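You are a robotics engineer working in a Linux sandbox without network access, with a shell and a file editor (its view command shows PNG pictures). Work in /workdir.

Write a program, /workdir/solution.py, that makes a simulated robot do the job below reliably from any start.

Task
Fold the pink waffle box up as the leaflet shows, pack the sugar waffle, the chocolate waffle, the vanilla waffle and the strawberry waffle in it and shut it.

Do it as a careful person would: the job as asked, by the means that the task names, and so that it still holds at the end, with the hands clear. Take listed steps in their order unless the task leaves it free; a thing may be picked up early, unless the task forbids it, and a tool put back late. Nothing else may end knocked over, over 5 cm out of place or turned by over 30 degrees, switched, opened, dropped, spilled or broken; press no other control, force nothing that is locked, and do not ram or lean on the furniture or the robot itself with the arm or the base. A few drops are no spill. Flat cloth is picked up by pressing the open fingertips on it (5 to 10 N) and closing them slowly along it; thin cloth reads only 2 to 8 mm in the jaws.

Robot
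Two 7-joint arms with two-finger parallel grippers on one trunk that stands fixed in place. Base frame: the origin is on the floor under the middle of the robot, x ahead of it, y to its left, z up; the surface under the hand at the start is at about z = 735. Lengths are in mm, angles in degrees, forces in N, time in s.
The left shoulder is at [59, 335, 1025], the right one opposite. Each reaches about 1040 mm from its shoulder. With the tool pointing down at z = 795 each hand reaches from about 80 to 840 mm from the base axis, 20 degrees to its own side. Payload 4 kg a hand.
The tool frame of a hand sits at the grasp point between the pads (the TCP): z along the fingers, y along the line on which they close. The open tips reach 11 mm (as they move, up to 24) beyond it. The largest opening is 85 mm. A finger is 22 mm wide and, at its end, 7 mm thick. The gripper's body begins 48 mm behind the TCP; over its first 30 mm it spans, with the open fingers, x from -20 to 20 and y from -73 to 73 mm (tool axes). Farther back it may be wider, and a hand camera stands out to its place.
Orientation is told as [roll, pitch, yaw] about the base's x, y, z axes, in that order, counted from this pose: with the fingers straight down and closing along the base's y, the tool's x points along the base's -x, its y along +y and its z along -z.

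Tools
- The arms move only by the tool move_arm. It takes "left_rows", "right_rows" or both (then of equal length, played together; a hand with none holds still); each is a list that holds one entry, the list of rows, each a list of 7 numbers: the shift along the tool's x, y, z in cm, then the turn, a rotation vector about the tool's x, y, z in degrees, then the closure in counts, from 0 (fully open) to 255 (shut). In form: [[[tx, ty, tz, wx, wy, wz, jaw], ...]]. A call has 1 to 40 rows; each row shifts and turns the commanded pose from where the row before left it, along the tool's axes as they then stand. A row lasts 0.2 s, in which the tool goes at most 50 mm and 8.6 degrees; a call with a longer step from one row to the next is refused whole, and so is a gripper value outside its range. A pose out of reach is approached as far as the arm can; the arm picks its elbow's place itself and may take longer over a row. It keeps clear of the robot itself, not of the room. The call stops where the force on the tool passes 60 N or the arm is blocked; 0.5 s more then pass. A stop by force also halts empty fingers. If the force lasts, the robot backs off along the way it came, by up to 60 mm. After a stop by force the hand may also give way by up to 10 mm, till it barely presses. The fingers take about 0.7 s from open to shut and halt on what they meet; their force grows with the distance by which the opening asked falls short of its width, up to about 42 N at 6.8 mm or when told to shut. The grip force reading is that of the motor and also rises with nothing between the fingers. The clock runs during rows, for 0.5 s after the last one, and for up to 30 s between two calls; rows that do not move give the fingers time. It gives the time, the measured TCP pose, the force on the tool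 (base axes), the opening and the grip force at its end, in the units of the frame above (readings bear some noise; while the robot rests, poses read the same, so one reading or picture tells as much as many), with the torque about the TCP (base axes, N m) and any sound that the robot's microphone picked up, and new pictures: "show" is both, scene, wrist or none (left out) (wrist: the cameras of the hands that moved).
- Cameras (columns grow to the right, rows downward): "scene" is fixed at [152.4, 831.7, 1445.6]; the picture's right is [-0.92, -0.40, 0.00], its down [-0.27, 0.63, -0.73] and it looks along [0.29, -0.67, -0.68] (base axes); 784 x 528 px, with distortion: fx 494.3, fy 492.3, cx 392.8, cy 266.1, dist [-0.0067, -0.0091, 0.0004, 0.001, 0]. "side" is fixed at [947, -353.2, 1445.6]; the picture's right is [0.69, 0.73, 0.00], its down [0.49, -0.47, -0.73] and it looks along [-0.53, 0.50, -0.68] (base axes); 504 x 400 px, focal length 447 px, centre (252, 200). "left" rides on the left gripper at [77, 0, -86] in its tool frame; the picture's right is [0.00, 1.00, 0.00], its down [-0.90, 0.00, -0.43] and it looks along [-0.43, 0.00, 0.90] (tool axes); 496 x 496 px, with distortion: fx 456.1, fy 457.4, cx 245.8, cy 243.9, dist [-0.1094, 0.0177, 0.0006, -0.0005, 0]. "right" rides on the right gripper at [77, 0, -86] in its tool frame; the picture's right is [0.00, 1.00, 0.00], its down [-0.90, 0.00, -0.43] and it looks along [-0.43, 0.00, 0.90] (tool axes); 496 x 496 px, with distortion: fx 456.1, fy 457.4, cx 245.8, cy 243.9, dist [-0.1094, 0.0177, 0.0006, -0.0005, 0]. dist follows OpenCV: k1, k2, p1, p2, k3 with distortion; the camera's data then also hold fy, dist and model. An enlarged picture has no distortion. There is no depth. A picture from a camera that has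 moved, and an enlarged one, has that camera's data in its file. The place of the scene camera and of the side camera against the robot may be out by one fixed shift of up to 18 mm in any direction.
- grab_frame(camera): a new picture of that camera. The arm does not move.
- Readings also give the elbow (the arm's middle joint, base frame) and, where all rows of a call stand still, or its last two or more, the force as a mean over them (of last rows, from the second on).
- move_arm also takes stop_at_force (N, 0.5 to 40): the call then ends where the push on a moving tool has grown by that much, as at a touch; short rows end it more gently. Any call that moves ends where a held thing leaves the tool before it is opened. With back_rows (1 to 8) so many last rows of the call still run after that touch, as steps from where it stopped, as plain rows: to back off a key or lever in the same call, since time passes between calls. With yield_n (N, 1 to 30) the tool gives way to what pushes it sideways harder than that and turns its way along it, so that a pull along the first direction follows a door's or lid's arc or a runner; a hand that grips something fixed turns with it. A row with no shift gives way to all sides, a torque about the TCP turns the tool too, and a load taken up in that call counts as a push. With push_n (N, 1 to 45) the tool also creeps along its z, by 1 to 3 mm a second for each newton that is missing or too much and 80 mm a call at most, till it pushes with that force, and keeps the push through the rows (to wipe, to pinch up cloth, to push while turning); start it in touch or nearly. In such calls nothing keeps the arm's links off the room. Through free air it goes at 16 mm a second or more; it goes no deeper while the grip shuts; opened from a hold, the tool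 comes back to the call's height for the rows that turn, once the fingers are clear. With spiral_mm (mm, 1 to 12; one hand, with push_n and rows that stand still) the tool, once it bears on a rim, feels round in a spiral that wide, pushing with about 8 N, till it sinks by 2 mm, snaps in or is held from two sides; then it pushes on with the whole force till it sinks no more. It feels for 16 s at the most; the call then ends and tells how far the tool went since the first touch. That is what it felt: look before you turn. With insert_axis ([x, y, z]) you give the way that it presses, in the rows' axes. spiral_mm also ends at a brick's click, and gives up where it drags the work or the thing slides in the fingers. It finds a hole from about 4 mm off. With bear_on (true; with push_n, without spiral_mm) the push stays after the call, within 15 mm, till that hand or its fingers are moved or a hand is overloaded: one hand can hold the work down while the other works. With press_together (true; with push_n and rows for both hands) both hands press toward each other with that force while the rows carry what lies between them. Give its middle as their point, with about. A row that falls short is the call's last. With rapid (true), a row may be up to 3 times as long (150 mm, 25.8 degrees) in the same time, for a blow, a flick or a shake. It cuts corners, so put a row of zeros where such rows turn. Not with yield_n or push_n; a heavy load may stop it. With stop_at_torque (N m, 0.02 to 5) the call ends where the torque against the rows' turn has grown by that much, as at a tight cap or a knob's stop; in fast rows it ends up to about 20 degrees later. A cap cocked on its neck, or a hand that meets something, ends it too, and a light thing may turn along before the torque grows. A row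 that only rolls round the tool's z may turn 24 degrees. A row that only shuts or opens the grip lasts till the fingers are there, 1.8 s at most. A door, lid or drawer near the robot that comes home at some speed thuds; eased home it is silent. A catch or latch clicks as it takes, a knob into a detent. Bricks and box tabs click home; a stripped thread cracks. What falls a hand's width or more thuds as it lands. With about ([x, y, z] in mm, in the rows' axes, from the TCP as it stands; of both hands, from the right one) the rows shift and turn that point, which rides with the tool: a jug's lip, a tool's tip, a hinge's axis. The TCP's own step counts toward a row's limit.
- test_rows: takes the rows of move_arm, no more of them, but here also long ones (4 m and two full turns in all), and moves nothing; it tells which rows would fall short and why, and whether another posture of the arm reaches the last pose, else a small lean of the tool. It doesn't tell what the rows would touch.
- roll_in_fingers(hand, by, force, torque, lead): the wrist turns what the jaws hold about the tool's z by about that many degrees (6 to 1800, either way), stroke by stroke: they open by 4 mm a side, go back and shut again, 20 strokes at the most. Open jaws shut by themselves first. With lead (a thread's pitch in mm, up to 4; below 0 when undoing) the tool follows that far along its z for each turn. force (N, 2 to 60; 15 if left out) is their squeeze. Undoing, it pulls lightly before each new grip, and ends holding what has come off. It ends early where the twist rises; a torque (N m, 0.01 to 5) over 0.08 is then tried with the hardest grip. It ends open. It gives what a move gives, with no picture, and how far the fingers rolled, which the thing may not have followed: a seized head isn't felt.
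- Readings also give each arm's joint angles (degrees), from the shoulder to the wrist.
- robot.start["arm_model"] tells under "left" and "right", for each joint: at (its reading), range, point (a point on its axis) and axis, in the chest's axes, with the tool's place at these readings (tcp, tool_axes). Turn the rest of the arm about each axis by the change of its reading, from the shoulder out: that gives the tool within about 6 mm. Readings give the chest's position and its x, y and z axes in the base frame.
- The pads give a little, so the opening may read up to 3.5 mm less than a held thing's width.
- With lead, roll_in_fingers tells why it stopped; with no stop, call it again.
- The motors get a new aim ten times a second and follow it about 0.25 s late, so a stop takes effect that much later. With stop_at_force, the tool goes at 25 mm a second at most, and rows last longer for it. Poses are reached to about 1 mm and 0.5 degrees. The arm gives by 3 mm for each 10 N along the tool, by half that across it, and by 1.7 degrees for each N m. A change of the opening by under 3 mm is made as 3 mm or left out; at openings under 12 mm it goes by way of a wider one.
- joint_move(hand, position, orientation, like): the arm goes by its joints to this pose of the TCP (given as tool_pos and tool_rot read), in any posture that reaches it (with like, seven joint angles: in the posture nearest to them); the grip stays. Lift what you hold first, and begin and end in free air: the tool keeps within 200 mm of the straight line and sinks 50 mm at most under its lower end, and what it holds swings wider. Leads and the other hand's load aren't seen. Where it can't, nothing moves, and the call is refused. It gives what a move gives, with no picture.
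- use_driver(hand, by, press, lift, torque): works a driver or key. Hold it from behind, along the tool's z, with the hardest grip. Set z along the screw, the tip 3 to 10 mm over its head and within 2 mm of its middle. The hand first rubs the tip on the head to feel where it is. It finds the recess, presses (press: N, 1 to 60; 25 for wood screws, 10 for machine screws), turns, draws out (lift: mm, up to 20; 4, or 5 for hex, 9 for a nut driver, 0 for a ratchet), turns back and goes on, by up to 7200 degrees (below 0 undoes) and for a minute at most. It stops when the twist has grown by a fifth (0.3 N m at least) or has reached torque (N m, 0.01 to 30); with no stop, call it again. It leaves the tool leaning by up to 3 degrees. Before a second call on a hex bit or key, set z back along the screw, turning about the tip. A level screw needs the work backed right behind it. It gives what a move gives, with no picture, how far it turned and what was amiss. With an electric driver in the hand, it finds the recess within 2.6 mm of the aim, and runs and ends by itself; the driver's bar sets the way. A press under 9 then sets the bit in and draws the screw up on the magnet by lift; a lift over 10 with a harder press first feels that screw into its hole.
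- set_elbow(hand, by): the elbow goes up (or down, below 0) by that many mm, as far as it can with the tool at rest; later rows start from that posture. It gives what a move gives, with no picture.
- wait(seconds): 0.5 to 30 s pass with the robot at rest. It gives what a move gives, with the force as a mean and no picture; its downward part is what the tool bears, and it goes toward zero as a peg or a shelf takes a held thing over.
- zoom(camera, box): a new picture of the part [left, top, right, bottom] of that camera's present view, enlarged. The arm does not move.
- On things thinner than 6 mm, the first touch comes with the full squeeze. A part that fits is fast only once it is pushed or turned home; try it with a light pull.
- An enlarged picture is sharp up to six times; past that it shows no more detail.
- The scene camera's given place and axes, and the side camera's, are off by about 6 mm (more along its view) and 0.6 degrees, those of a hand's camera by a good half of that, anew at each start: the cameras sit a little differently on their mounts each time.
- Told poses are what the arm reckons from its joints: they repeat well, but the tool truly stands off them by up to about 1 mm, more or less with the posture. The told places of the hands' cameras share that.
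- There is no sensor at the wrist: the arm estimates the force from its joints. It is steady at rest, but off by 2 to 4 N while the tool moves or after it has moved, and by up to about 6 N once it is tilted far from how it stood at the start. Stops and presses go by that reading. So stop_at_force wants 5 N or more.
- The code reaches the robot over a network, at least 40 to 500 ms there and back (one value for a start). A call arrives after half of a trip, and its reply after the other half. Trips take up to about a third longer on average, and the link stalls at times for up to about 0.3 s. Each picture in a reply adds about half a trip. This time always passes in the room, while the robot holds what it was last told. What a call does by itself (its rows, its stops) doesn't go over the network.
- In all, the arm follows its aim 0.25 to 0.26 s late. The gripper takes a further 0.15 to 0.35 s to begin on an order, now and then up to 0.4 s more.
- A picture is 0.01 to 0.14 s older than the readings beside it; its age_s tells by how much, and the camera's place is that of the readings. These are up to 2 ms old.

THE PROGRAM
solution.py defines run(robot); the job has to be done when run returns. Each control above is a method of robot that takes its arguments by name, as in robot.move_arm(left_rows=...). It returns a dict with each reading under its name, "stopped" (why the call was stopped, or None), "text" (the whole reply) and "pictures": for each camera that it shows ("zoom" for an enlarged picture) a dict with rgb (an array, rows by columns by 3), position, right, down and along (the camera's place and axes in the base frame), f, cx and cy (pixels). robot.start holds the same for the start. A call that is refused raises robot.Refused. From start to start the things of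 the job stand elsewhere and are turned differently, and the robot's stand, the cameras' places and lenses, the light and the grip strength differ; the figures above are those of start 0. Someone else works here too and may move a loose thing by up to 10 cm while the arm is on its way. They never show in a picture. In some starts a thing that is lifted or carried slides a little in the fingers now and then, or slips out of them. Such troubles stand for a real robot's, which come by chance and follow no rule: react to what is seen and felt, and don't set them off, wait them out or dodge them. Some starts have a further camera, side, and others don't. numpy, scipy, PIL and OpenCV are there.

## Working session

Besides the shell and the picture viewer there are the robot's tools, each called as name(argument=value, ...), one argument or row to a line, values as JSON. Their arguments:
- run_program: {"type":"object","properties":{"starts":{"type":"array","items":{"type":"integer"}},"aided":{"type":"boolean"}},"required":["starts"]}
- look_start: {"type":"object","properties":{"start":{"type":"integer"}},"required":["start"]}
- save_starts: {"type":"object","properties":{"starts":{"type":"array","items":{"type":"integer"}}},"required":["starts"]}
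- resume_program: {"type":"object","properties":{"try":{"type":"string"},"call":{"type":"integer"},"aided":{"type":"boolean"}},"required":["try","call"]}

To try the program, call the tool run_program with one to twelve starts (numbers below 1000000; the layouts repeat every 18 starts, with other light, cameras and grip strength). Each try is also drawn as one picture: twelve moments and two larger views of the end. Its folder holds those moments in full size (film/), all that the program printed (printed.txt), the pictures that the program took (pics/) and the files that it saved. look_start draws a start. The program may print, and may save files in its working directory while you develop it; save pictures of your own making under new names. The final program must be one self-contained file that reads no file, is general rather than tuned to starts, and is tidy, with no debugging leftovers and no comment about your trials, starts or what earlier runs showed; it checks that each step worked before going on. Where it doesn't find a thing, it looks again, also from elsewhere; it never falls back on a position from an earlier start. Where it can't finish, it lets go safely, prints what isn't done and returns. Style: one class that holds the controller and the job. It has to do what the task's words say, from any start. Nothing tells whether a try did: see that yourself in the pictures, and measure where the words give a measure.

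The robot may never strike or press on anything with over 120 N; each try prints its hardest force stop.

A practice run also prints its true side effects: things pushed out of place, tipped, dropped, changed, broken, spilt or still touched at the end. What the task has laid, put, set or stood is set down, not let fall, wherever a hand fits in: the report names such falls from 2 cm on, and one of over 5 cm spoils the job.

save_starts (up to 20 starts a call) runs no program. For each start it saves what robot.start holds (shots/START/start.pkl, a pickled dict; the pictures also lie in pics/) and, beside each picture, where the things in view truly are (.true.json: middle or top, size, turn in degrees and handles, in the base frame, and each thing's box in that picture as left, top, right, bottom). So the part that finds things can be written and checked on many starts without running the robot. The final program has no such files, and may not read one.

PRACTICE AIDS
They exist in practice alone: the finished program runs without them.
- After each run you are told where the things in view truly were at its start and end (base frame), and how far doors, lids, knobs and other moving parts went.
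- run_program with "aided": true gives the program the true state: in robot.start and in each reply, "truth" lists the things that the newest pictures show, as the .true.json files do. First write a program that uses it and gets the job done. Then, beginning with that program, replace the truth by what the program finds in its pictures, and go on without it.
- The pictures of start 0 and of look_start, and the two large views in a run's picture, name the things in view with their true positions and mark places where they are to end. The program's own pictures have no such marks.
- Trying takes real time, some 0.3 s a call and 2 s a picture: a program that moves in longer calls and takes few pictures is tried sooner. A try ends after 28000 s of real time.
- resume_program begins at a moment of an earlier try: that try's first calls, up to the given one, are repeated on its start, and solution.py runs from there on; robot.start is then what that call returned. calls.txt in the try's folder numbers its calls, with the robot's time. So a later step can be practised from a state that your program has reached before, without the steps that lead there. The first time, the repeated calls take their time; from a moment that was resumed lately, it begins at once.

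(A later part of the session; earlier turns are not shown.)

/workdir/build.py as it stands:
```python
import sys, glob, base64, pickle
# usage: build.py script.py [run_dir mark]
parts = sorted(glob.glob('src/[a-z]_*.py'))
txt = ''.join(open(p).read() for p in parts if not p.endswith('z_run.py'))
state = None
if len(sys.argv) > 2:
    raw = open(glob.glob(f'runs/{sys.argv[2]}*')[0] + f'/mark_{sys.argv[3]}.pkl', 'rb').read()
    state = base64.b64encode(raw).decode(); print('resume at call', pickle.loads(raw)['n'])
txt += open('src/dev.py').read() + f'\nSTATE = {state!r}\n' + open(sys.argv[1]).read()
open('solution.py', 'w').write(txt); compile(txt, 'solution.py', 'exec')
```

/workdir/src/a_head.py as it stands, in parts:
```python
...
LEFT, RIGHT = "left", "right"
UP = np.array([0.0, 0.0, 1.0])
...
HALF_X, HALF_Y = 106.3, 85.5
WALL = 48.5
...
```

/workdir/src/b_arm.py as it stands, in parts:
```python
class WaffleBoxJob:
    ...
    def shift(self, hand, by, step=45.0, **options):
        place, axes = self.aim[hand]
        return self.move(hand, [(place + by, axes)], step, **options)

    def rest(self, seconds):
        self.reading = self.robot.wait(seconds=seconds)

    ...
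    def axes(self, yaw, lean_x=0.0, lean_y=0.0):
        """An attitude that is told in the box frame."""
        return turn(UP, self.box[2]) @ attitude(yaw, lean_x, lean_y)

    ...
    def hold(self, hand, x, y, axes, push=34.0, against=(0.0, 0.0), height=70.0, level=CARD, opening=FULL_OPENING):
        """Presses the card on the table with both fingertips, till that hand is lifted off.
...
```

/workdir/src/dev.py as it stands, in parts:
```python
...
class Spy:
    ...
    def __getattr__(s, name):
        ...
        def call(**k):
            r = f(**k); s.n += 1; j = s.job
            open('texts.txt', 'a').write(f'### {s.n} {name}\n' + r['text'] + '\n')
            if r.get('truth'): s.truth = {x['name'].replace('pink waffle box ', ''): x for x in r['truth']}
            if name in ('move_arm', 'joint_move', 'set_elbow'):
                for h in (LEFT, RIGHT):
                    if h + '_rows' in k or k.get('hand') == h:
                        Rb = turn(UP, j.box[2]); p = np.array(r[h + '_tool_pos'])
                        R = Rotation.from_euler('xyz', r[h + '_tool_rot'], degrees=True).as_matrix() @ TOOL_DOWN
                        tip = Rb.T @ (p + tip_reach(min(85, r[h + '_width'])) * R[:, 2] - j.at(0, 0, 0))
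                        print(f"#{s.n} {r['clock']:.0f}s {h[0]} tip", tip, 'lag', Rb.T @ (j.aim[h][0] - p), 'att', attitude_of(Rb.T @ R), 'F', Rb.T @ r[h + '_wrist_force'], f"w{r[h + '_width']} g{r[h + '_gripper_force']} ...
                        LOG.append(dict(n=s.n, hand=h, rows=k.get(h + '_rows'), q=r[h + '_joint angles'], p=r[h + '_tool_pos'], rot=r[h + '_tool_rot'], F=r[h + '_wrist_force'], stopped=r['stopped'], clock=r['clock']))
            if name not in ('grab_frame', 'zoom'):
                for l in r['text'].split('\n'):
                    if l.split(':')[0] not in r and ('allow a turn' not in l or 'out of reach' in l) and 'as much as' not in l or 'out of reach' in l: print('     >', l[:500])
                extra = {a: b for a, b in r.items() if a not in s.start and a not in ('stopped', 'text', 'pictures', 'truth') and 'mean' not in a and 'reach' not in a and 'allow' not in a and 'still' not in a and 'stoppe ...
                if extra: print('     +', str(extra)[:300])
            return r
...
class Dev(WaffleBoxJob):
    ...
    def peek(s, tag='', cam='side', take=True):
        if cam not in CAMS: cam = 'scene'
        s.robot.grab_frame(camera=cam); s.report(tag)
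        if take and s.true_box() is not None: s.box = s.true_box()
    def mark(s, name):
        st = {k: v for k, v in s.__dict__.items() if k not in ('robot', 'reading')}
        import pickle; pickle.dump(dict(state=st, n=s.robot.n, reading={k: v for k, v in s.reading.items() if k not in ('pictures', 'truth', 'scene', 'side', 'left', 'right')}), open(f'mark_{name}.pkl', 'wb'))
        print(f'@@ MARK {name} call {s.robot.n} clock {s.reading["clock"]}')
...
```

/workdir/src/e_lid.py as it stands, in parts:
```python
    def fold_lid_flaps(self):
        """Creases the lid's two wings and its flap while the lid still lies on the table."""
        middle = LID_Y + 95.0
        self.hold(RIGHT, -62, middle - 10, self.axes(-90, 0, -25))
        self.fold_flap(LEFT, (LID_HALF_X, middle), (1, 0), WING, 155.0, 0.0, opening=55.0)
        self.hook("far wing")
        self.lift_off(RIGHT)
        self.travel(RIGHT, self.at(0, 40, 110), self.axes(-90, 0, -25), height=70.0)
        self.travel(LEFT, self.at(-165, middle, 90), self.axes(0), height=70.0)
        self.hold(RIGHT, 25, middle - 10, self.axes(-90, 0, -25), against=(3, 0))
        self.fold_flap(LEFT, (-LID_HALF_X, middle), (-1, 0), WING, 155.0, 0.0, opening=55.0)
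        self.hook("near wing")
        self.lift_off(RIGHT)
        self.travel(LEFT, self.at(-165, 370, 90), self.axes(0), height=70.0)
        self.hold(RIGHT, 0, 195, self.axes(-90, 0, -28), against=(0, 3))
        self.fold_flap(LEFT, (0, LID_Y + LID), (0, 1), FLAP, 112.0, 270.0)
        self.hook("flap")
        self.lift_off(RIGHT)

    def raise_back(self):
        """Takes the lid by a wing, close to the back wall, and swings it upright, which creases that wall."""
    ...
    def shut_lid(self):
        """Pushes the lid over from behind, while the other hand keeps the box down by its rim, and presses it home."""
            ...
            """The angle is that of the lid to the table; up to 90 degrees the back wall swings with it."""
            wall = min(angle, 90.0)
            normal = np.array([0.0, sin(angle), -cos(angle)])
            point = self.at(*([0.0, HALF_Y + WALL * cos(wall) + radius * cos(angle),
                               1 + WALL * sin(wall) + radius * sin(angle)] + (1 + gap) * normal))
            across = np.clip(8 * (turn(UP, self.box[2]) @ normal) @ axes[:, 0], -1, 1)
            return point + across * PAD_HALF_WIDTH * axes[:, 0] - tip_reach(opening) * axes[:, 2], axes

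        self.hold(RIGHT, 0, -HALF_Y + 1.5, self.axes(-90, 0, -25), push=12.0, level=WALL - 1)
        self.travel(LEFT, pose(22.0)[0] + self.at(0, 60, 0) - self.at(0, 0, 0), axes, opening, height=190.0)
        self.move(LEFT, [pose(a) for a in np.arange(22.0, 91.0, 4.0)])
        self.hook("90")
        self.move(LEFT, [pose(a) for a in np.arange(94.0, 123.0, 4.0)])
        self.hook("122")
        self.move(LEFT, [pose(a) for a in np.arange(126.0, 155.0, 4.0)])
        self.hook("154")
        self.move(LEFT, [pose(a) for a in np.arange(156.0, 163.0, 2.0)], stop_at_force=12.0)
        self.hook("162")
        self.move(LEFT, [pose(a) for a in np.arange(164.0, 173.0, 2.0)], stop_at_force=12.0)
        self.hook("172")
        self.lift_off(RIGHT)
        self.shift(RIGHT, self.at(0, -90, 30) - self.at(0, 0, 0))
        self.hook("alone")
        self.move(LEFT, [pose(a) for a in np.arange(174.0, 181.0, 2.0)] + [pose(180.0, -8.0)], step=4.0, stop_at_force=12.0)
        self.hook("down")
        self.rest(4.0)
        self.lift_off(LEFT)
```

```bash
cd /workdir && grep -v "stops so far" runs/026_start1/printed.txt | cut -c1-200 | grep -v "^#\(9[6-9]\|10[0-9]\|11[0-9]\|12[0-7]\)" | head -80; grep -n -i "heard" runs/026_start1/texts.txt | head
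```

```text
== far wing #106 box [480.3  52.4   0.2] est-true [-1.  -1.8 -0.5] tilt 0 lbe=86.8 ls=89.0 rbe=89.0 rlw=90.1 rs=89.9
== near wing #120 box [481.3  53.4   0.2] est-true [-2.  -2.8 -0.5] tilt 0 iw=94.9 lbe=86.8 llw=91.8 ls=89.0 rbe=89.0 rlw=90.0 rs=89.9
#128 277s l tip [  0.5 352.    1.1] lag [ -0.5 -10.1  -0.6] att [-86.9  -0.7  -0.8] F [-0.5 14.1  1.2] w70.0 g0.6 q [  8  43  25 112 -33  31 -53] 
#129 278s l tip [  0.5 352.1   1. ] lag [-0.5 -6.4 -0.5] att [-86.9  -0.7  -0.6] F [-0.4  9.6  1. ] w70.0 g0.5 q [  8  43  25 112 -33  31 -53] 
#130 284s l tip [  1.2 299.7  28.8] lag [-1.2 -2.2 -0.6] att [-89.7   0.   -0.2] F [-0.1  3.4  0.9] w70.0 g0.7 q [ 16  40  27 111 -30  36 -59] 
#132 293s l tip [ -0.  323.5  52.3] lag [-0.   0.   0.2] att [-90.    0.3   0. ] F [-1.2 -0.  -1.2] w70.0 g0.1 q [ 14  38  29 110 -28  40 -58] 
== flap #133 box [482.1  52.6   0.2] est-true [-2.7 -2.  -0.4] tilt 0 iw=94.9 lbe=86.8 llw=91.8 ls=89.0 lf=65.7 rbe=89.0 rs=89.8 wt=84.2
#134 295s r tip [  0.3 194.2  23.2] lag [-0.3  0.8 32.4] att [-90.1  -0.  -27.9] F [-0.5  1.2 -3. ] w85.2 g0.1 q [ 29  64 -34  71  19  31  34] 
== flaps #135 box [482.1  52.6   0.2] est-true [-2.7 -2.  -0.4] tilt 0 iw=94.9 lbe=86.8 llw=91.8 ls=89.0 lf=65.7 rbe=89.0 rs=89.8 wt=84.2
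@@ MARK flaps call 135 clock 294.6
#136 297s r tip [-45.1   5.2  11.6] lag [ 0.1 -0.2 -0.3] att [-90.1   0.  -35. ] F [0.5 1.6 0.8] w30.4 g0.1 q [  0  57 -43 110  22   7  47] 
#137 299s r tip [-44.9   5.5   9.6] lag [-0.1 -0.3  1.6] att [-89.8  -0.  -35.3] F [-4.5 -3.9 26.2] w28.8 g11.0 q [  0  58 -43 110  22   7  48] 
#138 300s r tip [-45.3   6.5   8.7] lag [-3.  -5.1  2.8] att [-89.7  -0.5 -35.9] F [ 0.4  7.3 20.7] w30.8 g1.5 q [  0  58 -43 111  22   5  48] 
#139 306s l tip [102.8 208.5  52.1] lag [-0.9 -1.   1. ] att [90.1  0.2 50.2] F [2.  0.3 3. ] w30.0 g0.1 q [-41  67 -41  81 -13  56 115] 
#140 309s l tip [102.3 161.2  12.8] lag [-0.3 -0.3  1.1] att [90.1  0.  49.9] F [2.9 0.5 1.8] w2.4 g26.5 q [-37  70 -41  84 -13  48 115] 
#141 311s l tip [102.7 145.1  48.4] lag [-0.7 -0.5  1.5] att [90.2  0.1 19.5] F [-0.1  0.5 -1.3] w2.4 g27.3 q [-11  48 -23  88  -4  44  88] 
== 30 #142 box [483.2  52.4   0.3] est-true [-1.1  0.2 -0.1] tilt 0 bw=28.7 fw=89.4 iw=94.9 lbe=86.8 ls=88.9 lid=1.6 lf=65.6 rbe=89.0 rlw=89.8 rs=89.8 wt=84.2
#143 314s l tip [102.8  73.3  77.3] lag [-0.7 -0.7 -0.7] att [ 89.9  -0.1 -40.3] F [-1.8  1.7  0.9] w2.4 g27.2 q [41 66  7 48 25 92 48] 
== 90 #144 box [483.2  52.    0.4] est-true [-1.1  0.6 -0.2] tilt 0 bw=89.7 fw=89.4 iw=94.9 lbe=89.6 llw=91.8 ls=88.9 rbe=89.6 rs=89.8 wt=84.2
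#146 327s l tip [102.6 124.6 136.2] lag [-0.6 -0.5  1.7] att [89.9 -0.  -0.2] F [-0.8 -0.3 -0.1] w30.0 g0.0 q [11 40 -9 78  7 63 69] 
#147 329s r tip [-44.8   5.2  34.5] lag [-0.1 -0.2 14.9] att [-89.9  -0.3 -34.8] F [ 0.1  2.5 -1.5] w29.5 g0.1 q [ -1  55 -45 110  21  10  46] 
== free #149 box [483.2  51.6   0.3] est-true [-1.1  1.  -0.1] tilt 0 bw=38.1 fw=89.4 iw=94.9 lbe=86.9 ls=88.9 rbe=89.1 rlw=90.1 rs=89.8 wt=84.2
@@ MARK raised call 149 clock 332.2
#150 336s l tip [  0.9 330.1 204.6] lag [-0.9 -0.2  2.4] att [-160.     0.     0.2] F [-1.4 -0.6  0.1] w30.0 g0.0 q [ 5 21 17 98 -7 63 -6] 
#151 340s r tip [   0.1 -120.1  176.5] lag [-0.2  0.3  0.5] att [ 0.2  0.4 -0.5] F [ 0.2  1.7 -1.1] w29.5 g0.1 q [ -2  47 -65  84  43  76 115] 
== look #152 box [483.1  51.6   0.3] est-true [-1.1  1.  -0.1] tilt 0 fw=89.4 iw=94.9 llw=91.8 ls=88.9 lf=65.6 rlw=90.1 rs=89.8 wt=84.2
#153 343s r tip [ -92.6 -202.9   17.9] lag [ 0.3 -0.2  0.4] att [-45.1   0.3  -0. ] F [-0.1  0.4 -1.5] w68.8 g0.1 q [ -1  45 -42 118  51  37  58] 
#154 344s r tip [ -92.3 -202.5   14. ] lag [-0.  -0.6 -0.1] att [-45.1   0.3  -0. ] F [-0.1  0.3  0.1] w49.2 g3.7 q [ -1  45 -42 118  51  37  59] 
#155 347s r tip [45.2 37.  12.4] lag [ 0.7 -0.  -0. ] att [0.2 0.3 0. ] F [ 0.5  1.6 -1.4] w49.2 g4.7 q [ 22  70 -52  61  52  71 112] 
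#156 348s r tip [45.4 36.8 13.9] lag [0.5 0.2 0.2] att [0.1 0.3 0. ] F [ 0.5  1.6 -0.8] w58.0 g0.0 q [ 22  70 -52  61  52  71 112] 
#157 349s r tip [45.5 37.2 84.1] lag [ 0.4 -0.2 -0. ] att [0.2 0.3 0. ] F [ 0.6  0.9 -2.3] w58.0 g0.0 q [ 22  65 -55  58  49  78 113] 
#158 353s r tip [-148.  -254.3   17.4] lag [-0.7 -0.5  0.7] att [-50.2   0.6  -0.2] F [-0.4 -0.3  0.2] w68.0 g0.1 q [ -4  39 -38 132  56  28  50] 
#159 354s r tip [-147.8 -254.8   14.5] lag [-0.9  0.  -0.5] att [-50.2   0.5  -0.1] F [0.  0.6 1.6] w49.6 g4.1 q [ -4  39 -38 132  56  28  50] 
#160 357s r tip [-46.   37.5  12.5] lag [-0.1 -0.5 -0.1] att [0.1 0.2 0.1] F [-0.5  0.2 -0.2] w49.2 g4.2 q [ 23  64 -52  79  53  63  97] 
#161 358s r tip [-45.9  37.4  14.2] lag [-0.2 -0.4 -0.1] att [0.1 0.1 0.1] F [-0.4  0.  -0.2] w58.0 g0.0 q [ 23  64 -52  79  53  63  97] 
#162 360s r tip [-45.6  36.3  83.1] lag [-0.5  0.7  1. ] att [0.1 0.1 0.1] F [ 0.5  1.3 -1. ] w58.0 g0.0 q [ 22  59 -57  76  49  71 100] 
#163 363s r tip [ -14.9 -286.5   17.5] lag [ 0.1 -0.   0.6] att [-48.3   0.4  -0.2] F [ 0.1  0.5 -0.7] w68.0 g0.1 q [-16  49 -44 110  50  43  75] 
#164 364s r tip [ -14.8 -286.4   13.7] lag [-0.  -0.1 -0.2] att [-48.2   0.3  -0.1] F [0.4 0.3 2. ] w47.2 g8.0 q [-16  49 -44 110  50  43  75] 
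#165 365s r tip [ -14.  -286.3   44.4] lag [ 59.9 261.4 -32. ] att [-48.2   0.2  -0.1] F [ 0.9  1.6 -2.7] w49.2 g0.5 q [-18  46 -47 109  46  47  78] stopped in row 2 (right hand): the held thing left 
LOST {'name': 'vanilla waffle', 'centre': [470.0, -235.0, 749.0], 'size': [84.0, 55.0, 20.0], 'yaw': 132.0, 'tilt': 0, 'foot_top_z': [739.0, 759.0]}
#168 368s r tip [ -15.  -286.8   18.2] lag [ 0.2  0.3 -0.1] att [-48.3   0.2  -0.1] F [-0.5  1.1 -0.6] w68.0 g0.1 q [-16  48 -44 110  49  43  75] 
#169 370s r tip [ -14.5 -286.7   14.6] lag [-0.3  0.2 -0.8] att [-48.3   0.2  -0.1] F [-1.2  0.8  1.9] w48.8 g5.0 q [-16  48 -44 110  49  43  75] 
#170 373s r tip [ 44.1 -23.3  17.3] lag [ 1.8 -1.7 -5. ] att [-0.   0.4 -0. ] F [ 1.8 -0.2  0.4] w48.8 g4.8 q [ 14  66 -53  72  52  67 111] stopped in row 11 (right hand): the force on the tool passed
LOST {'name': 'vanilla waffle', 'centre': [527.0, 28.0, 752.0], 'size': [84.0, 55.0, 20.0], 'yaw': -180.0, 'tilt': 0, 'foot_top_z': [742.0, 762.0]}
#173 376s r tip [ 43.9 -24.3  22.4] lag [-0.2  0.5 -1.1] att [ 0.1  0.2 -0.1] F [0.  0.5 1.8] w68.8 g0.2 q [ 14  65 -52  72  52  66 111] 
#174 377s r tip [ 44.8 -22.8  21.4] lag [-1.  -1.  -4.7] att [-0.  -0.2 -0.1] F [-1.5  0.4  5.8] w48.0 g1.3 q [ 14  65 -52  72  52  66 111] 
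#175 379s r tip [ 47.3 -24.1  19.7] lag [-1.2 -1.  -7.5] att [-0.  -0.3  0.2] F [ 0.1 -0.2 11.4] w48.4 g1.4 q [ 14  65 -52  72  52  67 111] 
#176 382s r tip [ 47.2 -24.7  23.8] lag [-1.1 -0.3 -9.6] att [-0.  -0.1  0.2] F [ 0.7  0.4 -0.5] w58.3 g0.1 q [ 14  65 -53  72  52  67 111] 
#177 383s r tip [ 46.1 -25.4  85. ] lag [-0.   0.4 -0.7] att [ 0.1 -0.1  0.2] F [ 1.1  1.  -1.3] w58.8 g0.2 q [ 14  60 -55  70  48  73 113] 
#178 386s r tip [ -68.6 -338.6   20.2] lag [-1.4  0.4 -1.9] att [-44.2   0.1  -0.1] F [ 0.2  0.3 -1.4] w68.8 g0.1 q [-23  43 -42 122  52  35  79] 
#179 388s r tip [ -68.5 -338.5   16.3] lag [-1.5  0.3 -2.4] att [-44.1   0.1  -0.1] F [0.2 0.5 0. ] w49.2 g4.0 q [-23  43 -42 122  52  35  79] 
#180 391s r tip [-45.2 -24.5  15.4] lag [-0.7 -0.4 -3. ] att [ 0.2 -0.1 -0.2] F [0.9 0.2 7.7] w49.2 g4.6 q [ 15  60 -52  90  53  58  97] 
#181 392s r tip [-45.5 -25.   16.7] lag [-0.4  0.1 -2.5] att [ 0.2 -0.1 -0.3] F [ 0.1 -0.5  5.8] w58.3 g0.5 q [ 15  60 -52  90  53  58  97] 
#182 393s r tip [-45.8 -25.4  85.9] lag [-0.1  0.5 -1.8] att [ 0.2 -0.1 -0.2] F [ 1.3  1.1 -0.2] w58.0 g0.0 q [ 14  54 -56  87  48  65 101] 
== packed #183 box [483.2  51.6   0.3] est-true [-0.1  0.   0. ] tilt 0 bw=37.9 fw=89.4 iw=94.9 lbe=86.9 ls=88.9 lf=65.6 rbe=89.1 rs=89.8 wt=84.2
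@@ MARK packed call 183 clock 392.9
#184 396s r tip [ -0.2 -84.4  56. ] lag [ 0.1  0.4 -0.9] att [-89.9   0.2 -25.1] F [1.1 0.4 0.4] w85.2 g0.1 q [ -8  52 -46 103  25  28  47] 
#185 398s r tip [  0.6 -84.3  51.5] lag [-0.6  0.3  3.6] att [-89.8  -0.  -25.1] F [-0.8 -0.7 12.1] w85.6 g1.7 q [ -8  52 -46 103  26  27  47] 
#186 399s r tip [  0.6 -84.3  51.5] lag [-1.9 -0.5  3.6] att [-89.8  -0.  -25.2] F [ 0.3  0.2 12. ] w85.6 g0.9 q [ -8  52 -46 104  26  27  47] 
#187 402s l tip [  0.1 329.2  64.5] lag [-0.2  0.4  1.9] att [-90.3   0.2  20.2] F [0.  1.  1.1] w60.0 g0.1 q [ -7  39  22 104 -40  55 -37] 
#188 408s l tip [  0.8  97.1 183.1] lag [-0.9 -0.3  1.2] att [-90.3   0.2  20.1] F [ 0.9  0.2 -0.1] w60.0 g0.0 q [ 25  25  22 102 -35  59 -75] 
== 90 #189 box [483.2  51.6   0.3] est-true [0. 0. 0.] tilt 0 bw=85.9 fw=89.5 iw=94.9 llw=91.8 ls=88.9 lid=5.6 lf=65.6 rbe=89.3 rlw=90.0 rs=89.8 wt=84.2
#190 410s l tip [  0.9  23.4 163.2] lag [-0.9 -0.1  0.5] att [-90.3   0.2  20. ] F [1.3 0.8 1.4] w60.0 g0.4 q [ 32  29  20 100 -37  54 -82] 
== 122 #191 box [483.4  51.6   0.3] est-true [-0.2 -0.   0. ] tilt 0 bw=90.5 fw=89.5 iw=94.9 llw=91.8 ls=88.9 lid=31.7 lf=65.6 rbe=90.0 rlw=90.0 rs=89.8 wt=84.2
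#192 412s l tip [  0.3 -29.8 107.7] lag [-0.4 -0.1  0.3] att [-90.1   0.1  20. ] F [ 0.1 -0.3  1.2] w60.0 g0.1 q [ 36  36  17 100 -41  46 -84] 
== 154 #193 box [483.6  56.6   0.3] est-true [-0.4 -5.   0. ] tilt 0 bw=90.5 fw=90.5 iw=94.8 llw=91.8 ls=89.3 lid=64.7 lf=-7.1 rbe=90.0 rlw=90.1 rs=90.0 wt=84.3
#194 414s l tip [  0.3 -48.4  94.3] lag [-0.3 -0.3  0. ] att [-90.1   0.   19.9] F [2.2 0.1 2.8] w60.0 g0.6 q [ 37  38  16  99 -42  44 -85] 
== 162 #195 box [483.6  56.6   0.3] est-true [-0.4 -5.   0. ] tilt 0 bw=90.5 fw=90.5 iw=94.8 llw=91.8 ls=89.3 lid=72.5 lf=-16.5 rbe=90.0 rlw=90.1 rs=90.0 wt=84.3
#196 416s l tip [  0.6 -60.   87. ] lag [ -0.6  -2.  -13.4] att [-90.3  -0.   20.4] F [0.9 1.1 4.1] w60.0 g0.2 q [ 38  39  15  98 -43  43 -84] touch
== 172 #197 box [483.6  57.4   0.3] est-true [-0.4 -5.8  0. ] tilt 0 bw=89.5 fw=90.5 iw=94.8 llw=91.8 ls=89.3 lid=77.8 lf=-31.0 rbe=89.6 rlw=90.0 rs=90.0 wt=84.3
#198 417s r tip [ -1.  -90.1  61.3] lag [ 0.8  5.9 25.9] att [-90.5   0.8 -23.6] F [  2.3  -2.  -24.3] w85.2 g0.0 q [ -8  51 -46 102  25  30  46] 
#199 418s r tip [   0.8 -175.6  102.2] lag [ -1.6  -4.4 -10.8] att [-89.9  -0.3 -24.6] F [-0.8  2.9 -0.4] w85.2 g0.2 q [-24  47 -54 106  23  35  56] 
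== alone #200 box [483.2  51.2   0.6] est-true [-0.   0.4 -0.4] tilt 0 bw=90.5 fw=89.4 iw=94.7 llw=91.8 ls=89.3 lid=76.5 lf=-4.4 rlw=90.0 rs=90.0 wt=84.4
#201 422s l tip [  0.9 -62.4  56.9] lag [ -0.9  -1.  -10.6] att [-89.9   0.1  20.2] F [1.7 0.5 3.7] w60.0 g0.1 q [ 37  42  14  99 -45  40 -82] touch
== down #202 box [483.2  51.2   0.6] est-true [-0.   0.4 -0.4] tilt 0 bw=90.2 fw=89.4 iw=94.7 llw=91.8 ls=89.3 lid=89.0 lf=-12.6 rlw=90.0 rs=90.0 wt=84.4
#204 428s l tip [  0.3 -63.3  81.5] lag [0.7 1.  0.4] att [-89.9  -0.2  19.9] F [ 1.5 -0.3  0.8] w60.0 g0.1 q [ 38  39  16  98 -43  42 -86] 
== shut #205 box [483.2  51.2   0.6] est-true [-0.   0.4 -0.4] tilt 0 bw=87.4 fw=89.4 iw=94.7 llw=91.8 ls=89.3 lid=82.1 lf=-6.9 rlw=90.0 rs=90.0 wt=84.4
== later #207 box [483.2  51.2   0.6] est-true [-0.   0.4 -0.4] tilt 0 bw=87.2 fw=89.4 iw=94.7 llw=91.8 ls=89.3 lid=82.1 lf=-6.9 rlw=90.0 rs=90.0 wt=84.4
#208 434s l tip [  0.1 -62.9 111.5] lag [ 0.2 -0.4  0. ] att [-89.8  -0.2  19.9] F [0.4 0.9 0.8] w60.0 g0.1 q [ 40  36  17  97 -40  46 -89] 
== 30 up #209 box [483.2  51.2   0.6] est-true [-0.   0.4 -0.4] tilt 0 bw=85.5 fw=89.4 iw=94.7 llw=91.7 ls=89.3 lid=73.5 lf=-4.8 rlw=90.0 rs=90.0 wt=84.4
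```

View /workdir/runs/026_start1/film.png

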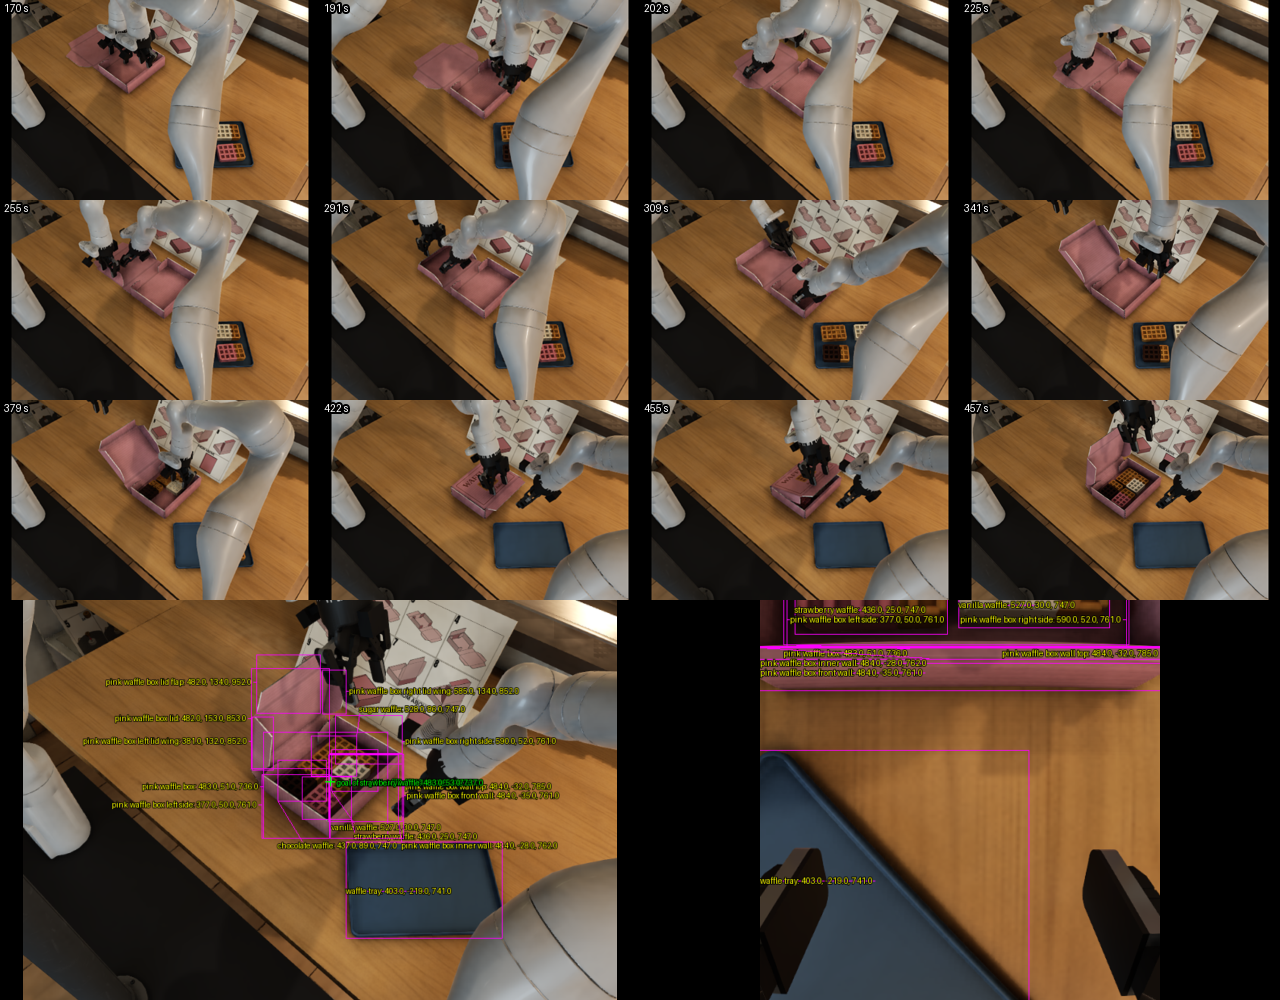

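```bash
cd /workdir && python3 - <<'E'
s=open('src/e_lid.py').read()
s=s.replace("FLAP, 112.0, 270.0)","FLAP, 148.0, 270.0)")
s=s.replace("self.hold(RIGHT, 0, -HALF_Y + 1.5, self.axes(-90, 0, -25), push=12.0, level=WALL - 1)","self.hold(RIGHT, 0, -HALF_Y + 1.0, self.axes(-90, 0, -28), push=12.0, level=WALL - 1)")
s=s.replace("""        self.hook("down")
""","""        self.hook("down")
        self.shift(LEFT, -10 * UP, step=2.5)
        self.hook("harder")
""")
open('src/e_lid.py','w').write(s)
s=open('src/dev.py').read()
s=s.replace("and 'stopped' not in a}","and 'stopped' not in a and 'so far' not in a}")
open('src/dev.py','w').write(s)
E
cat > exp.py <<'E'
def script(j):
    def hook(s, tag):
        s.peek(tag, take=False)
    Dev.hook = hook
    j.fold_lid_flaps()
    j.peek('flaps'); j.mark('flaps')
    j.raise_back()
    j.hook('free'); j.mark('raised')
    j.shut_lid()
    j.hook('shut'); j.rest(3.0); j.hook('later')
    j.shift(LEFT, 30 * UP); j.hook('30 up')
    j.shift(LEFT, 150 * UP)
    j.peek('end', 'scene')
E
python3 build.py exp.py 023 dragged
```

```text
resume at call 95
```

resume_program(
  try="023_start1",
  call=95,
  aided=true,
)

```text
start 1: the program ran to its end; ended at 369 s after 84 calls; force stops 0; side effects: none; picture: runs/027_start1/film.png
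truly, at the start (base frame, mm): pink waffle box middle [380.0, 149.0, 736.0], turned -6.0 degrees; sugar waffle middle [392.0, -152.0, 749.0], turned 135.0 degrees; pink waffle box inside top [380.0, 150.0, 737.0], turned -6.0 degrees; chocolate waffle middle [336.0, -204.0, 749.0], turned 130.0 degrees; vanilla waffle middle [470.0, -235.0, 749.0], turned 132.0 degrees; strawberry waffle middle [415.0, -287.0, 749.0], turned 136.0 degrees; pink waffle box right side middle [510.0, 136.0, 736.0], turned to 0.0 degrees (shut 90.0, open 0.0); waffle box leaflet middle [738.0, 118.0, 868.0], turned -92.0 degrees; pink waffle box right front ear middle [498.0, 24.0, 736.0], turned to -0.0 degrees (shut 90.0, open 0.0); pink waffle box right back ear middle [521.0, 244.0, 736.0], turned to 0.0 degrees (shut 90.0, open 0.0); pink waffle box front wall middle [368.0, 39.0, 736.0], turned to -0.0 degrees (shut 90.0, open 0.0); pink waffle box wall top middle [366.0, 13.0, 736.0], turned to -0.0 degrees (shut 90.0, open 0.0); pink waffle box back wall middle [391.0, 258.0, 736.0], turned to -0.0 degrees (shut 90.0, open 0.0); pink waffle box inner wall middle [363.0, -14.0, 736.0], turned to -0.0 degrees (shut 90.0, open 0.0); pink waffle box right lid wing middle [523.0, 354.0, 736.0], turned to 0.0 degrees (shut 90.0, open 0.0); waffle tray middle [403.0, -219.0, 741.0], turned 43.0 degrees
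truly, at the end (base frame, mm): pink waffle box middle [484.0, 45.0, 736.0], turned 1.0 degrees; sugar waffle middle [392.0, -152.0, 749.0], turned 135.0 degrees; pink waffle box inside top [484.0, 46.0, 737.0], turned 1.0 degrees; chocolate waffle middle [336.0, -204.0, 749.0], turned 130.0 degrees; vanilla waffle middle [470.0, -235.0, 749.0], turned 132.0 degrees; strawberry waffle middle [415.0, -287.0, 749.0], turned 136.0 degrees; pink waffle box wall top middle [485.0, -38.0, 785.0], turned to 85.2 degrees (shut 90.0, open 0.0); pink waffle box front wall middle [485.0, -41.0, 761.0], turned to 89.4 degrees (shut 90.0, open 0.0); pink waffle box inner wall middle [485.0, -35.0, 761.0], turned to 93.9 degrees (shut 90.0, open 0.0); waffle tray middle [403.0, -219.0, 741.0], turned 43.0 degrees; pink waffle box lid flap middle [482.0, 146.0, 940.0], turned to 72.9 degrees (shut 90.0, open 0.0); pink waffle box left side middle [377.0, 42.0, 761.0], turned to 89.0 degrees (shut 90.0, open 0.0); pink waffle box right side middle [590.0, 47.0, 761.0], turned to 89.8 degrees (shut 90.0, open 0.0); pink waffle box lid middle [481.0, 165.0, 853.0], turned to 43.0 degrees (shut 90.0, open 0.0); pink waffle box left lid wing middle [379.0, 144.0, 856.0], turned to 90.5 degrees (shut 90.0, open 0.0); pink waffle box right lid wing middle [584.0, 148.0, 856.0], turned to 89.4 degrees (shut 90.0, open 0.0)
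truly, parts that move: pink waffle box right side turns from 90 (shut) to 0 (open) degrees: 0 at the start, 0 to 89.9 on the way, 89.8 at the end; pink waffle box right front ear turns from 90 (shut) to 0 (open) degrees: -0 at the start, -0 to -0 on the way, -0 at the end; pink waffle box right back ear turns from 90 (shut) to 0 (open) degrees: 0 at the start, 0 to 89 on the way, 88.8 at the end; pink waffle box front wall turns from 90 (shut) to 0 (open) degrees: -0 at the start, -0 to 89.6 on the way, 89.4 at the end; pink waffle box wall top turns from 90 (shut) to 0 (open) degrees: -0 at the start, -0 to 85.2 on the way, 85.2 at the end; pink waffle box back wall turns from 90 (shut) to 0 (open) degrees: -0 at the start, -0.2 to 90.5 on the way, 88 at the end; pink waffle box inner wall turns from 90 (shut) to 0 (open) degrees: -0 at the start, -0 to 94.9 on the way, 93.9 at the end; pink waffle box right lid wing turns from 90 (shut) to 0 (open) degrees: 0 at the start, 0 to 151.3 on the way, 89.4 at the end
60.0 g0.1 q [ 38  38  16  99 -44  43 -84] touch
== 172 #162 box [483.4  50.6   0.3] est-true [-1.3  1.  -0.1] tilt 0 bw=90.4 fw=89.5 iw=94.8 llw=90.5 ls=89.0 lid=74.9 lf=101.2 rlw=89.4 rs=89.8 wt=84.3
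#163 352s r tip [ -2.1 -90.4  64.7] lag [ 1.9  5.7 23. ] att [-90.6   1.1 -26.7] F [  4.3  -1.5 -23.7] w84.8 g0.1 q [-10  52 -47 104  21  28  51] 
#164 353s r tip [  -0.3 -174.8  106.1] lag [ -1.6  -5.4 -11.3] att [-89.9   0.1 -27.9] F [ 0.4  1.7 -0.5] w84.8 g0.1 q [-27  48 -56 107  20  34  60] 
== alone #165 box [483.6  45.    1. ] est-true [-1.5  6.6 -0.8] tilt 0 bw=90.4 fw=89.4 iw=93.9 llw=90.5 ls=89.0 lid=74.5 lf=89.3 rlw=89.4 rs=89.8 wt=85.2
#166 355s l tip [  1.3 -59.   88.3] lag [ -1.2  -4.3 -42. ] att [-90.2  -0.2  20.1] F [-1.1  1.3  1.7] w60.0 g0.0 q [ 39  38  16  98 -43  43 -85] touch
== down #167 box [483.6  44.8   1. ] est-true [-1.5  6.8 -0.8] tilt 0 bw=90.5 fw=89.4 iw=93.9 llw=90.5 ls=89.0 lid=74.8 lf=88.9 rlw=89.4 rs=89.8 wt=85.2
#168 356s l tip [  1.6 -58.   87.5] lag [-0.3 -1.  -8.8] att [-90.2  -0.3  20.3] F [-2.3  3.1 15.5] w61.6 g5.1 q [ 38  38  16  98 -43  43 -84] 
== harder #169 box [483.6  44.8   1. ] est-true [-1.5  6.8 -0.8] tilt 0 bw=89.0 fw=89.4 iw=93.9 llw=90.5 ls=89.0 lid=76.5 lf=86.4 rlw=89.4 rs=89.8 wt=85.2
#171 362s l tip [  0.9 -58.3  80.5] lag [ 0.4 -0.7 22.8] att [-90.2  -0.2  20.1] F [0.6 0.3 1. ] w60.0 g0.1 q [ 38  39  16  99 -44  42 -84] stopped in row 2 (left hand): the held thing left the tool; the comman
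#172 362s l tip [  0.7 -58.1 105.7] lag [ 0.2 -0.2 -0.2] att [-90.2  -0.3  20.1] F [ 0.3 -0.6  0.9] w60.0 g0.0 q [ 39  37  17  98 -42  45 -86] 
== shut #173 box [483.6  44.8   1. ] est-true [-1.5  6.8 -0.8] tilt 0 bw=88.1 fw=89.4 iw=93.9 llw=90.5 ls=89.0 lid=70.7 lf=72.9 rlw=89.4 rs=89.8 wt=85.2
== later #175 box [483.6  44.8   1. ] est-true [-1.5  6.8 -0.8] tilt 0 bw=88.0 fw=89.4 iw=93.9 llw=90.5 ls=89.0 lid=70.7 lf=72.9 rlw=89.4 rs=89.8 wt=85.2
#176 367s l tip [  0.5 -58.3 135.4] lag [0.2 0.2 0.3] att [-90.2  -0.3  20.1] F [-0.7 -0.1  1. ] w60.0 g0.1 q [ 40  34  19  96 -39  49 -89] 
== 30 up #177 box [483.5  44.6   1.2] est-true [-1.5  7.  -1. ] tilt 0 fw=89.4 iw=93.9 llw=90.5 ls=89.0 lid=65.3 lf=72.9 rlw=89.4 rs=89.8 wt=85.2
#178 369s l tip [  0.6 -58.1 285.8] lag [ 0.1 -0.  -0.1] att [-90.2  -0.3  20.1] F [ 0.3  0.1 -0.6] w60.0 g0.1 q [  43   25   23   81  -30   70 -103] 
== end #179 box [483.5  44.6   1.2] est-true [-1.5  7.  -1. ] tilt 0 fw=89.4 iw=93.9 llw=90.5 ls=89.0 lid=43.0 lf=72.9 rlw=89.4 rs=89.8 wt=85.2
```

```bash
cd /workdir && sed -n '/MARK flaps/,$p' runs/027_start1/printed.txt | cut -c1-200 | head -30; grep "== flap" runs/027_start1/printed.txt | cut -c1-200; grep -n -i "heard" runs/027_start1/texts.txt | head; ls runs/027_start1/pics runs/027_start1/film
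```

```text
@@ MARK flaps call 135 clock 294.6
#136 297s r tip [-45.4   5.4  10.9] lag [ 0.4 -0.3  0.4] att [-90.    0.  -35.2] F [0.6 1.5 1.1] w30.4 g0.0 q [  0  58 -43 110  22   7  48] 
#137 299s r tip [-44.7   5.5   9.1] lag [-0.3 -0.5  2.2] att [-89.7   0.1 -35.1] F [-3.2 -4.4 23.2] w30.4 g3.4 q [  0  58 -43 110  22   7  48] 
#138 300s r tip [-45.3   6.4   9.8] lag [-2.5 -5.4  1.5] att [-89.7   0.2 -35.2] F [-0.3  2.8  0.1] w30.4 g0.0 q [  0  58 -43 110  22   7  48] stopped in row 1 (right hand): the held thing left the to
#139 306s l tip [102.6 207.6  53. ] lag [-0.6 -0.  -0.1] att [89.8 -0.1 49.7] F [1.9 1.5 1.9] w30.0 g0.2 q [-41  67 -42  82 -12  55 114] 
#140 309s l tip [102.5 160.2  12.9] lag [-0.4  0.8  0.9] att [89.9 -0.2 49.7] F [3.2 0.9 2.2] w2.4 g26.5 q [-37  70 -42  85 -12  47 114] 
#141 310s l tip [103.1 145.4  49.5] lag [-0.9 -0.8  0.4] att [90.  -0.5 19.4] F [1.3 1.8 0.1] w2.4 g27.6 q [-12  48 -24  89  -3  43  87] 
== 30 #142 box [483.2  51.2   0. ] est-true [-1.1  0.4  0.2] tilt 1 bw=22.8 fw=89.4 iw=94.9 lbe=86.7 ls=88.9 lid=6.7 lf=89.4 rbe=89.0 rlw=89.5 rs=89.8 wt=84.2
#143 314s l tip [101.9  71.9  75.4] lag [0.1 0.7 1.2] att [ 90.2  -0.  -40.3] F [-1.3 -0.8 -2.1] w2.4 g27.2 q [41 66  7 48 25 92 48] 
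== 90 #144 box [479.6  43.2  -1.7] est-true [2.5 8.4 1.9] tilt 0 bw=77.9 fw=89.4 iw=94.9 lbe=88.7 ls=88.9 lid=12.0 rbe=88.9 rlw=88.0 rs=89.8 wt=84.2
#146 326s l tip [102.3 123.  137.5] lag [-0.1  1.1  0.4] att [90.  -0.4 -0.1] F [-0.5 -0.9 -0.5] w30.0 g0.1 q [ 11  40 -10  78   7  62  68] 
#147 328s r tip [-42.4  10.6  48.3] lag [-0.1 -0.1 -0.3] att [-89.7   0.1 -35.2] F [-0.7  0.6 -2.3] w30.4 g0.1 q [ -2  54 -46 109  20  12  47] 
== free #148 box [483.4  49.4   0.3] est-true [-1.3  2.2 -0.1] tilt 0 bw=30.6 fw=89.4 iw=94.9 lbe=86.8 ls=88.9 lid=-0.8 rbe=88.8 rlw=89.4 rs=89.8 wt=84.2
@@ MARK raised call 148 clock 327.5
#149 329s r tip [  0.3 -84.7  55.1] lag [-0.3  0.3  0.5] att [-89.8   0.2 -28.2] F [-0.7  1.2  1.1] w84.8 g0.0 q [-10  53 -47 105  22  24  51] 
#150 331s r tip [  0.5 -84.6  52.7] lag [-0.5  0.1  3. ] att [-89.8   0.1 -28.3] F [-1.9  0.2 13. ] w85.6 g1.6 q [-10  53 -47 105  22  24  51] 
#151 332s r tip [  0.4 -84.7  52.6] lag [-1.3 -0.5  3.1] att [-89.8  -0.  -28.3] F [-1.6  0.3 12.8] w85.6 g1.4 q [-10  53 -47 105  23  24  51] 
#152 338s l tip [ -0.2 329.3  65.9] lag [0.2 0.3 0.5] att [-90.   -0.2  19.9] F [-0.3 -0.5  0.3] w60.0 g0.0 q [ -6  39  23 105 -41  55 -36] 
#153 342s l tip [ -0.6  95.3 182.7] lag [0.7 1.6 1.5] att [-90.   -0.3  19.7] F [-0.  -0.1  0.4] w60.0 g0.0 q [ 26  24  22 102 -34  58 -76] 
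== 90 #154 box [483.4  49.4   0.3] est-true [-1.3  2.2 -0.1] tilt 0 bw=84.7 fw=89.5 iw=94.9 llw=90.5 ls=89.0 lid=7.1 lf=89.4 rlw=89.4 rs=89.8 wt=84.2
#155 345s l tip [ -0.7  21.9 161.6] lag [0.8 1.5 2. ] att [-90.   -0.3  19.7] F [1.6 1.  0. ] w60.0 g0.3 q [ 33  28  20 100 -36  53 -83] 
== 122 #156 box [483.4  49.4   0.3] est-true [-1.3  2.2 -0.1] tilt 0 bw=90.5 fw=89.6 iw=94.9 llw=90.5 ls=89.0 lid=31.7 lf=89.4 rlw=89.4 rs=89.8 wt=84.2
#157 347s l tip [  0.1 -31.2 105.6] lag [-0.   1.4  2.3] att [-90.2  -0.1  19.7] F [ 0.2 -1.2  0.2] w60.0 g0.1 q [ 37  36  18 100 -42  45 -83] 
== 154 #158 box [483.4  49.4   0.3] est-true [-1.3  2.2 -0.1] tilt 0 bw=90.5 fw=89.5 iw=94.9 llw=90.5 ls=89.0 lid=64.5 lf=89.4 rlw=89.4 rs=89.8 wt=84.2
#159 349s l tip [ -0.7 -50.3  92.1] lag [0.7 1.6 2.1] att [-90.2  -0.   19.6] F [0.6 0.8 2.5] w60.0 g0.1 q [ 38  38  17  99 -42  44 -84] 
== 162 #160 box [483.4  49.4   0.3] est-true [-1.3  2.2 -0.1] tilt 0 bw=90.5 fw=89.5 iw=94.9 llw=90.5 ls=89.0 lid=72.8 lf=104.7 rlw=89.4 rs=89.8 wt=84.2
#161 350s l tip [  1.1 -58.8  90.1] lag [ -0.9  -3.2 -16.5] att [-90.2  -0.5  20.4] F [1.2 2.5 3.2] w60.0 g0.1 q [ 38  38  16  99 -44  43 -84] touch
== 172 #162 box [483.4  50.6   0.3] est-true [-1.3  1.  -0.1] tilt 0 bw=90.4 fw=89.5 iw=94.8 llw=90.5 ls=89.0 lid=74.9 lf=101.2 rlw=89.4 rs=89.8 wt=84.3
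#163 352s r tip [ -2.1 -90.4  64.7] lag [ 1.9  5.7 23. ] att [-90.6   1.1 -26.7] F [  4.3  -1.5 -23.7] w84.8 g0.1 q [-10  52 -47 104  21  28  51] 
#164 353s r tip [  -0.3 -174.8  106.1] lag [ -1.6  -5.4 -11.3] att [-89.9   0.1 -27.9] F [ 0.4  1.7 -0.5] w84.8 g0.1 q [-27  48 -56 107  20  34  60] 
== flap #133 box [482.1  51.6   0.2] est-true [-2.7 -1.  -0.4] tilt 0 iw=94.9 lbe=86.8 llw=90.6 ls=89.0 lf=89.4 rbe=89.0 rlw=89.4 rs=89.8
== flaps #135 box [482.1  51.6   0.2] est-true [-2.7 -1.  -0.4] tilt 0 iw=94.9 lbe=86.8 llw=90.6 ls=89.0 lf=89.4 rbe=89.0 rlw=89.4 rs=89.8
runs/027_start1/film:
00_194s.png
01_205s.png
02_220s.png
03_246s.png
04_259s.png
05_274s.png
06_291s.png
07_309s.png
08_326s.png
09_366s.png
10_369s.png
11_369s.png

runs/027_start1/pics:
126_side.json
126_side.png
139_side.json
139_side.png
155_side.json
155_side.png
171_side.json
171_side.png
173_side.json
173_side.png
181_side.json
181_side.png
183_side.json
183_side.png
188_side.json
188_side.png
194_side.json
194_side.png
197_side.json
197_side.png
199_side.json
199_side.png
201_side.json
201_side.png
203_side.json
203_side.png
206_side.json
206_side.png
208_side.json
208_side.png
210_side.json
210_side.png
214_side.json
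214_side.png
217_side.json
217_side.png
219_side.json
219_side.png
221_scene.json
221_scene.png
```

```bash
cd /workdir && python3 -c "
from PIL import Image
W=Image.new('RGB',(1500,1000))
for i,f in enumerate(['203','206','208','210','214','217']):
    im=Image.open(f'runs/027_start1/pics/{f}_side.png'); W.paste(im.crop((170,90,320,240)).resize((500,500),Image.LANCZOS),(500*(i%3),500*(i//3)))
W.save('view/a.png')"
```

```text
(no output)
```

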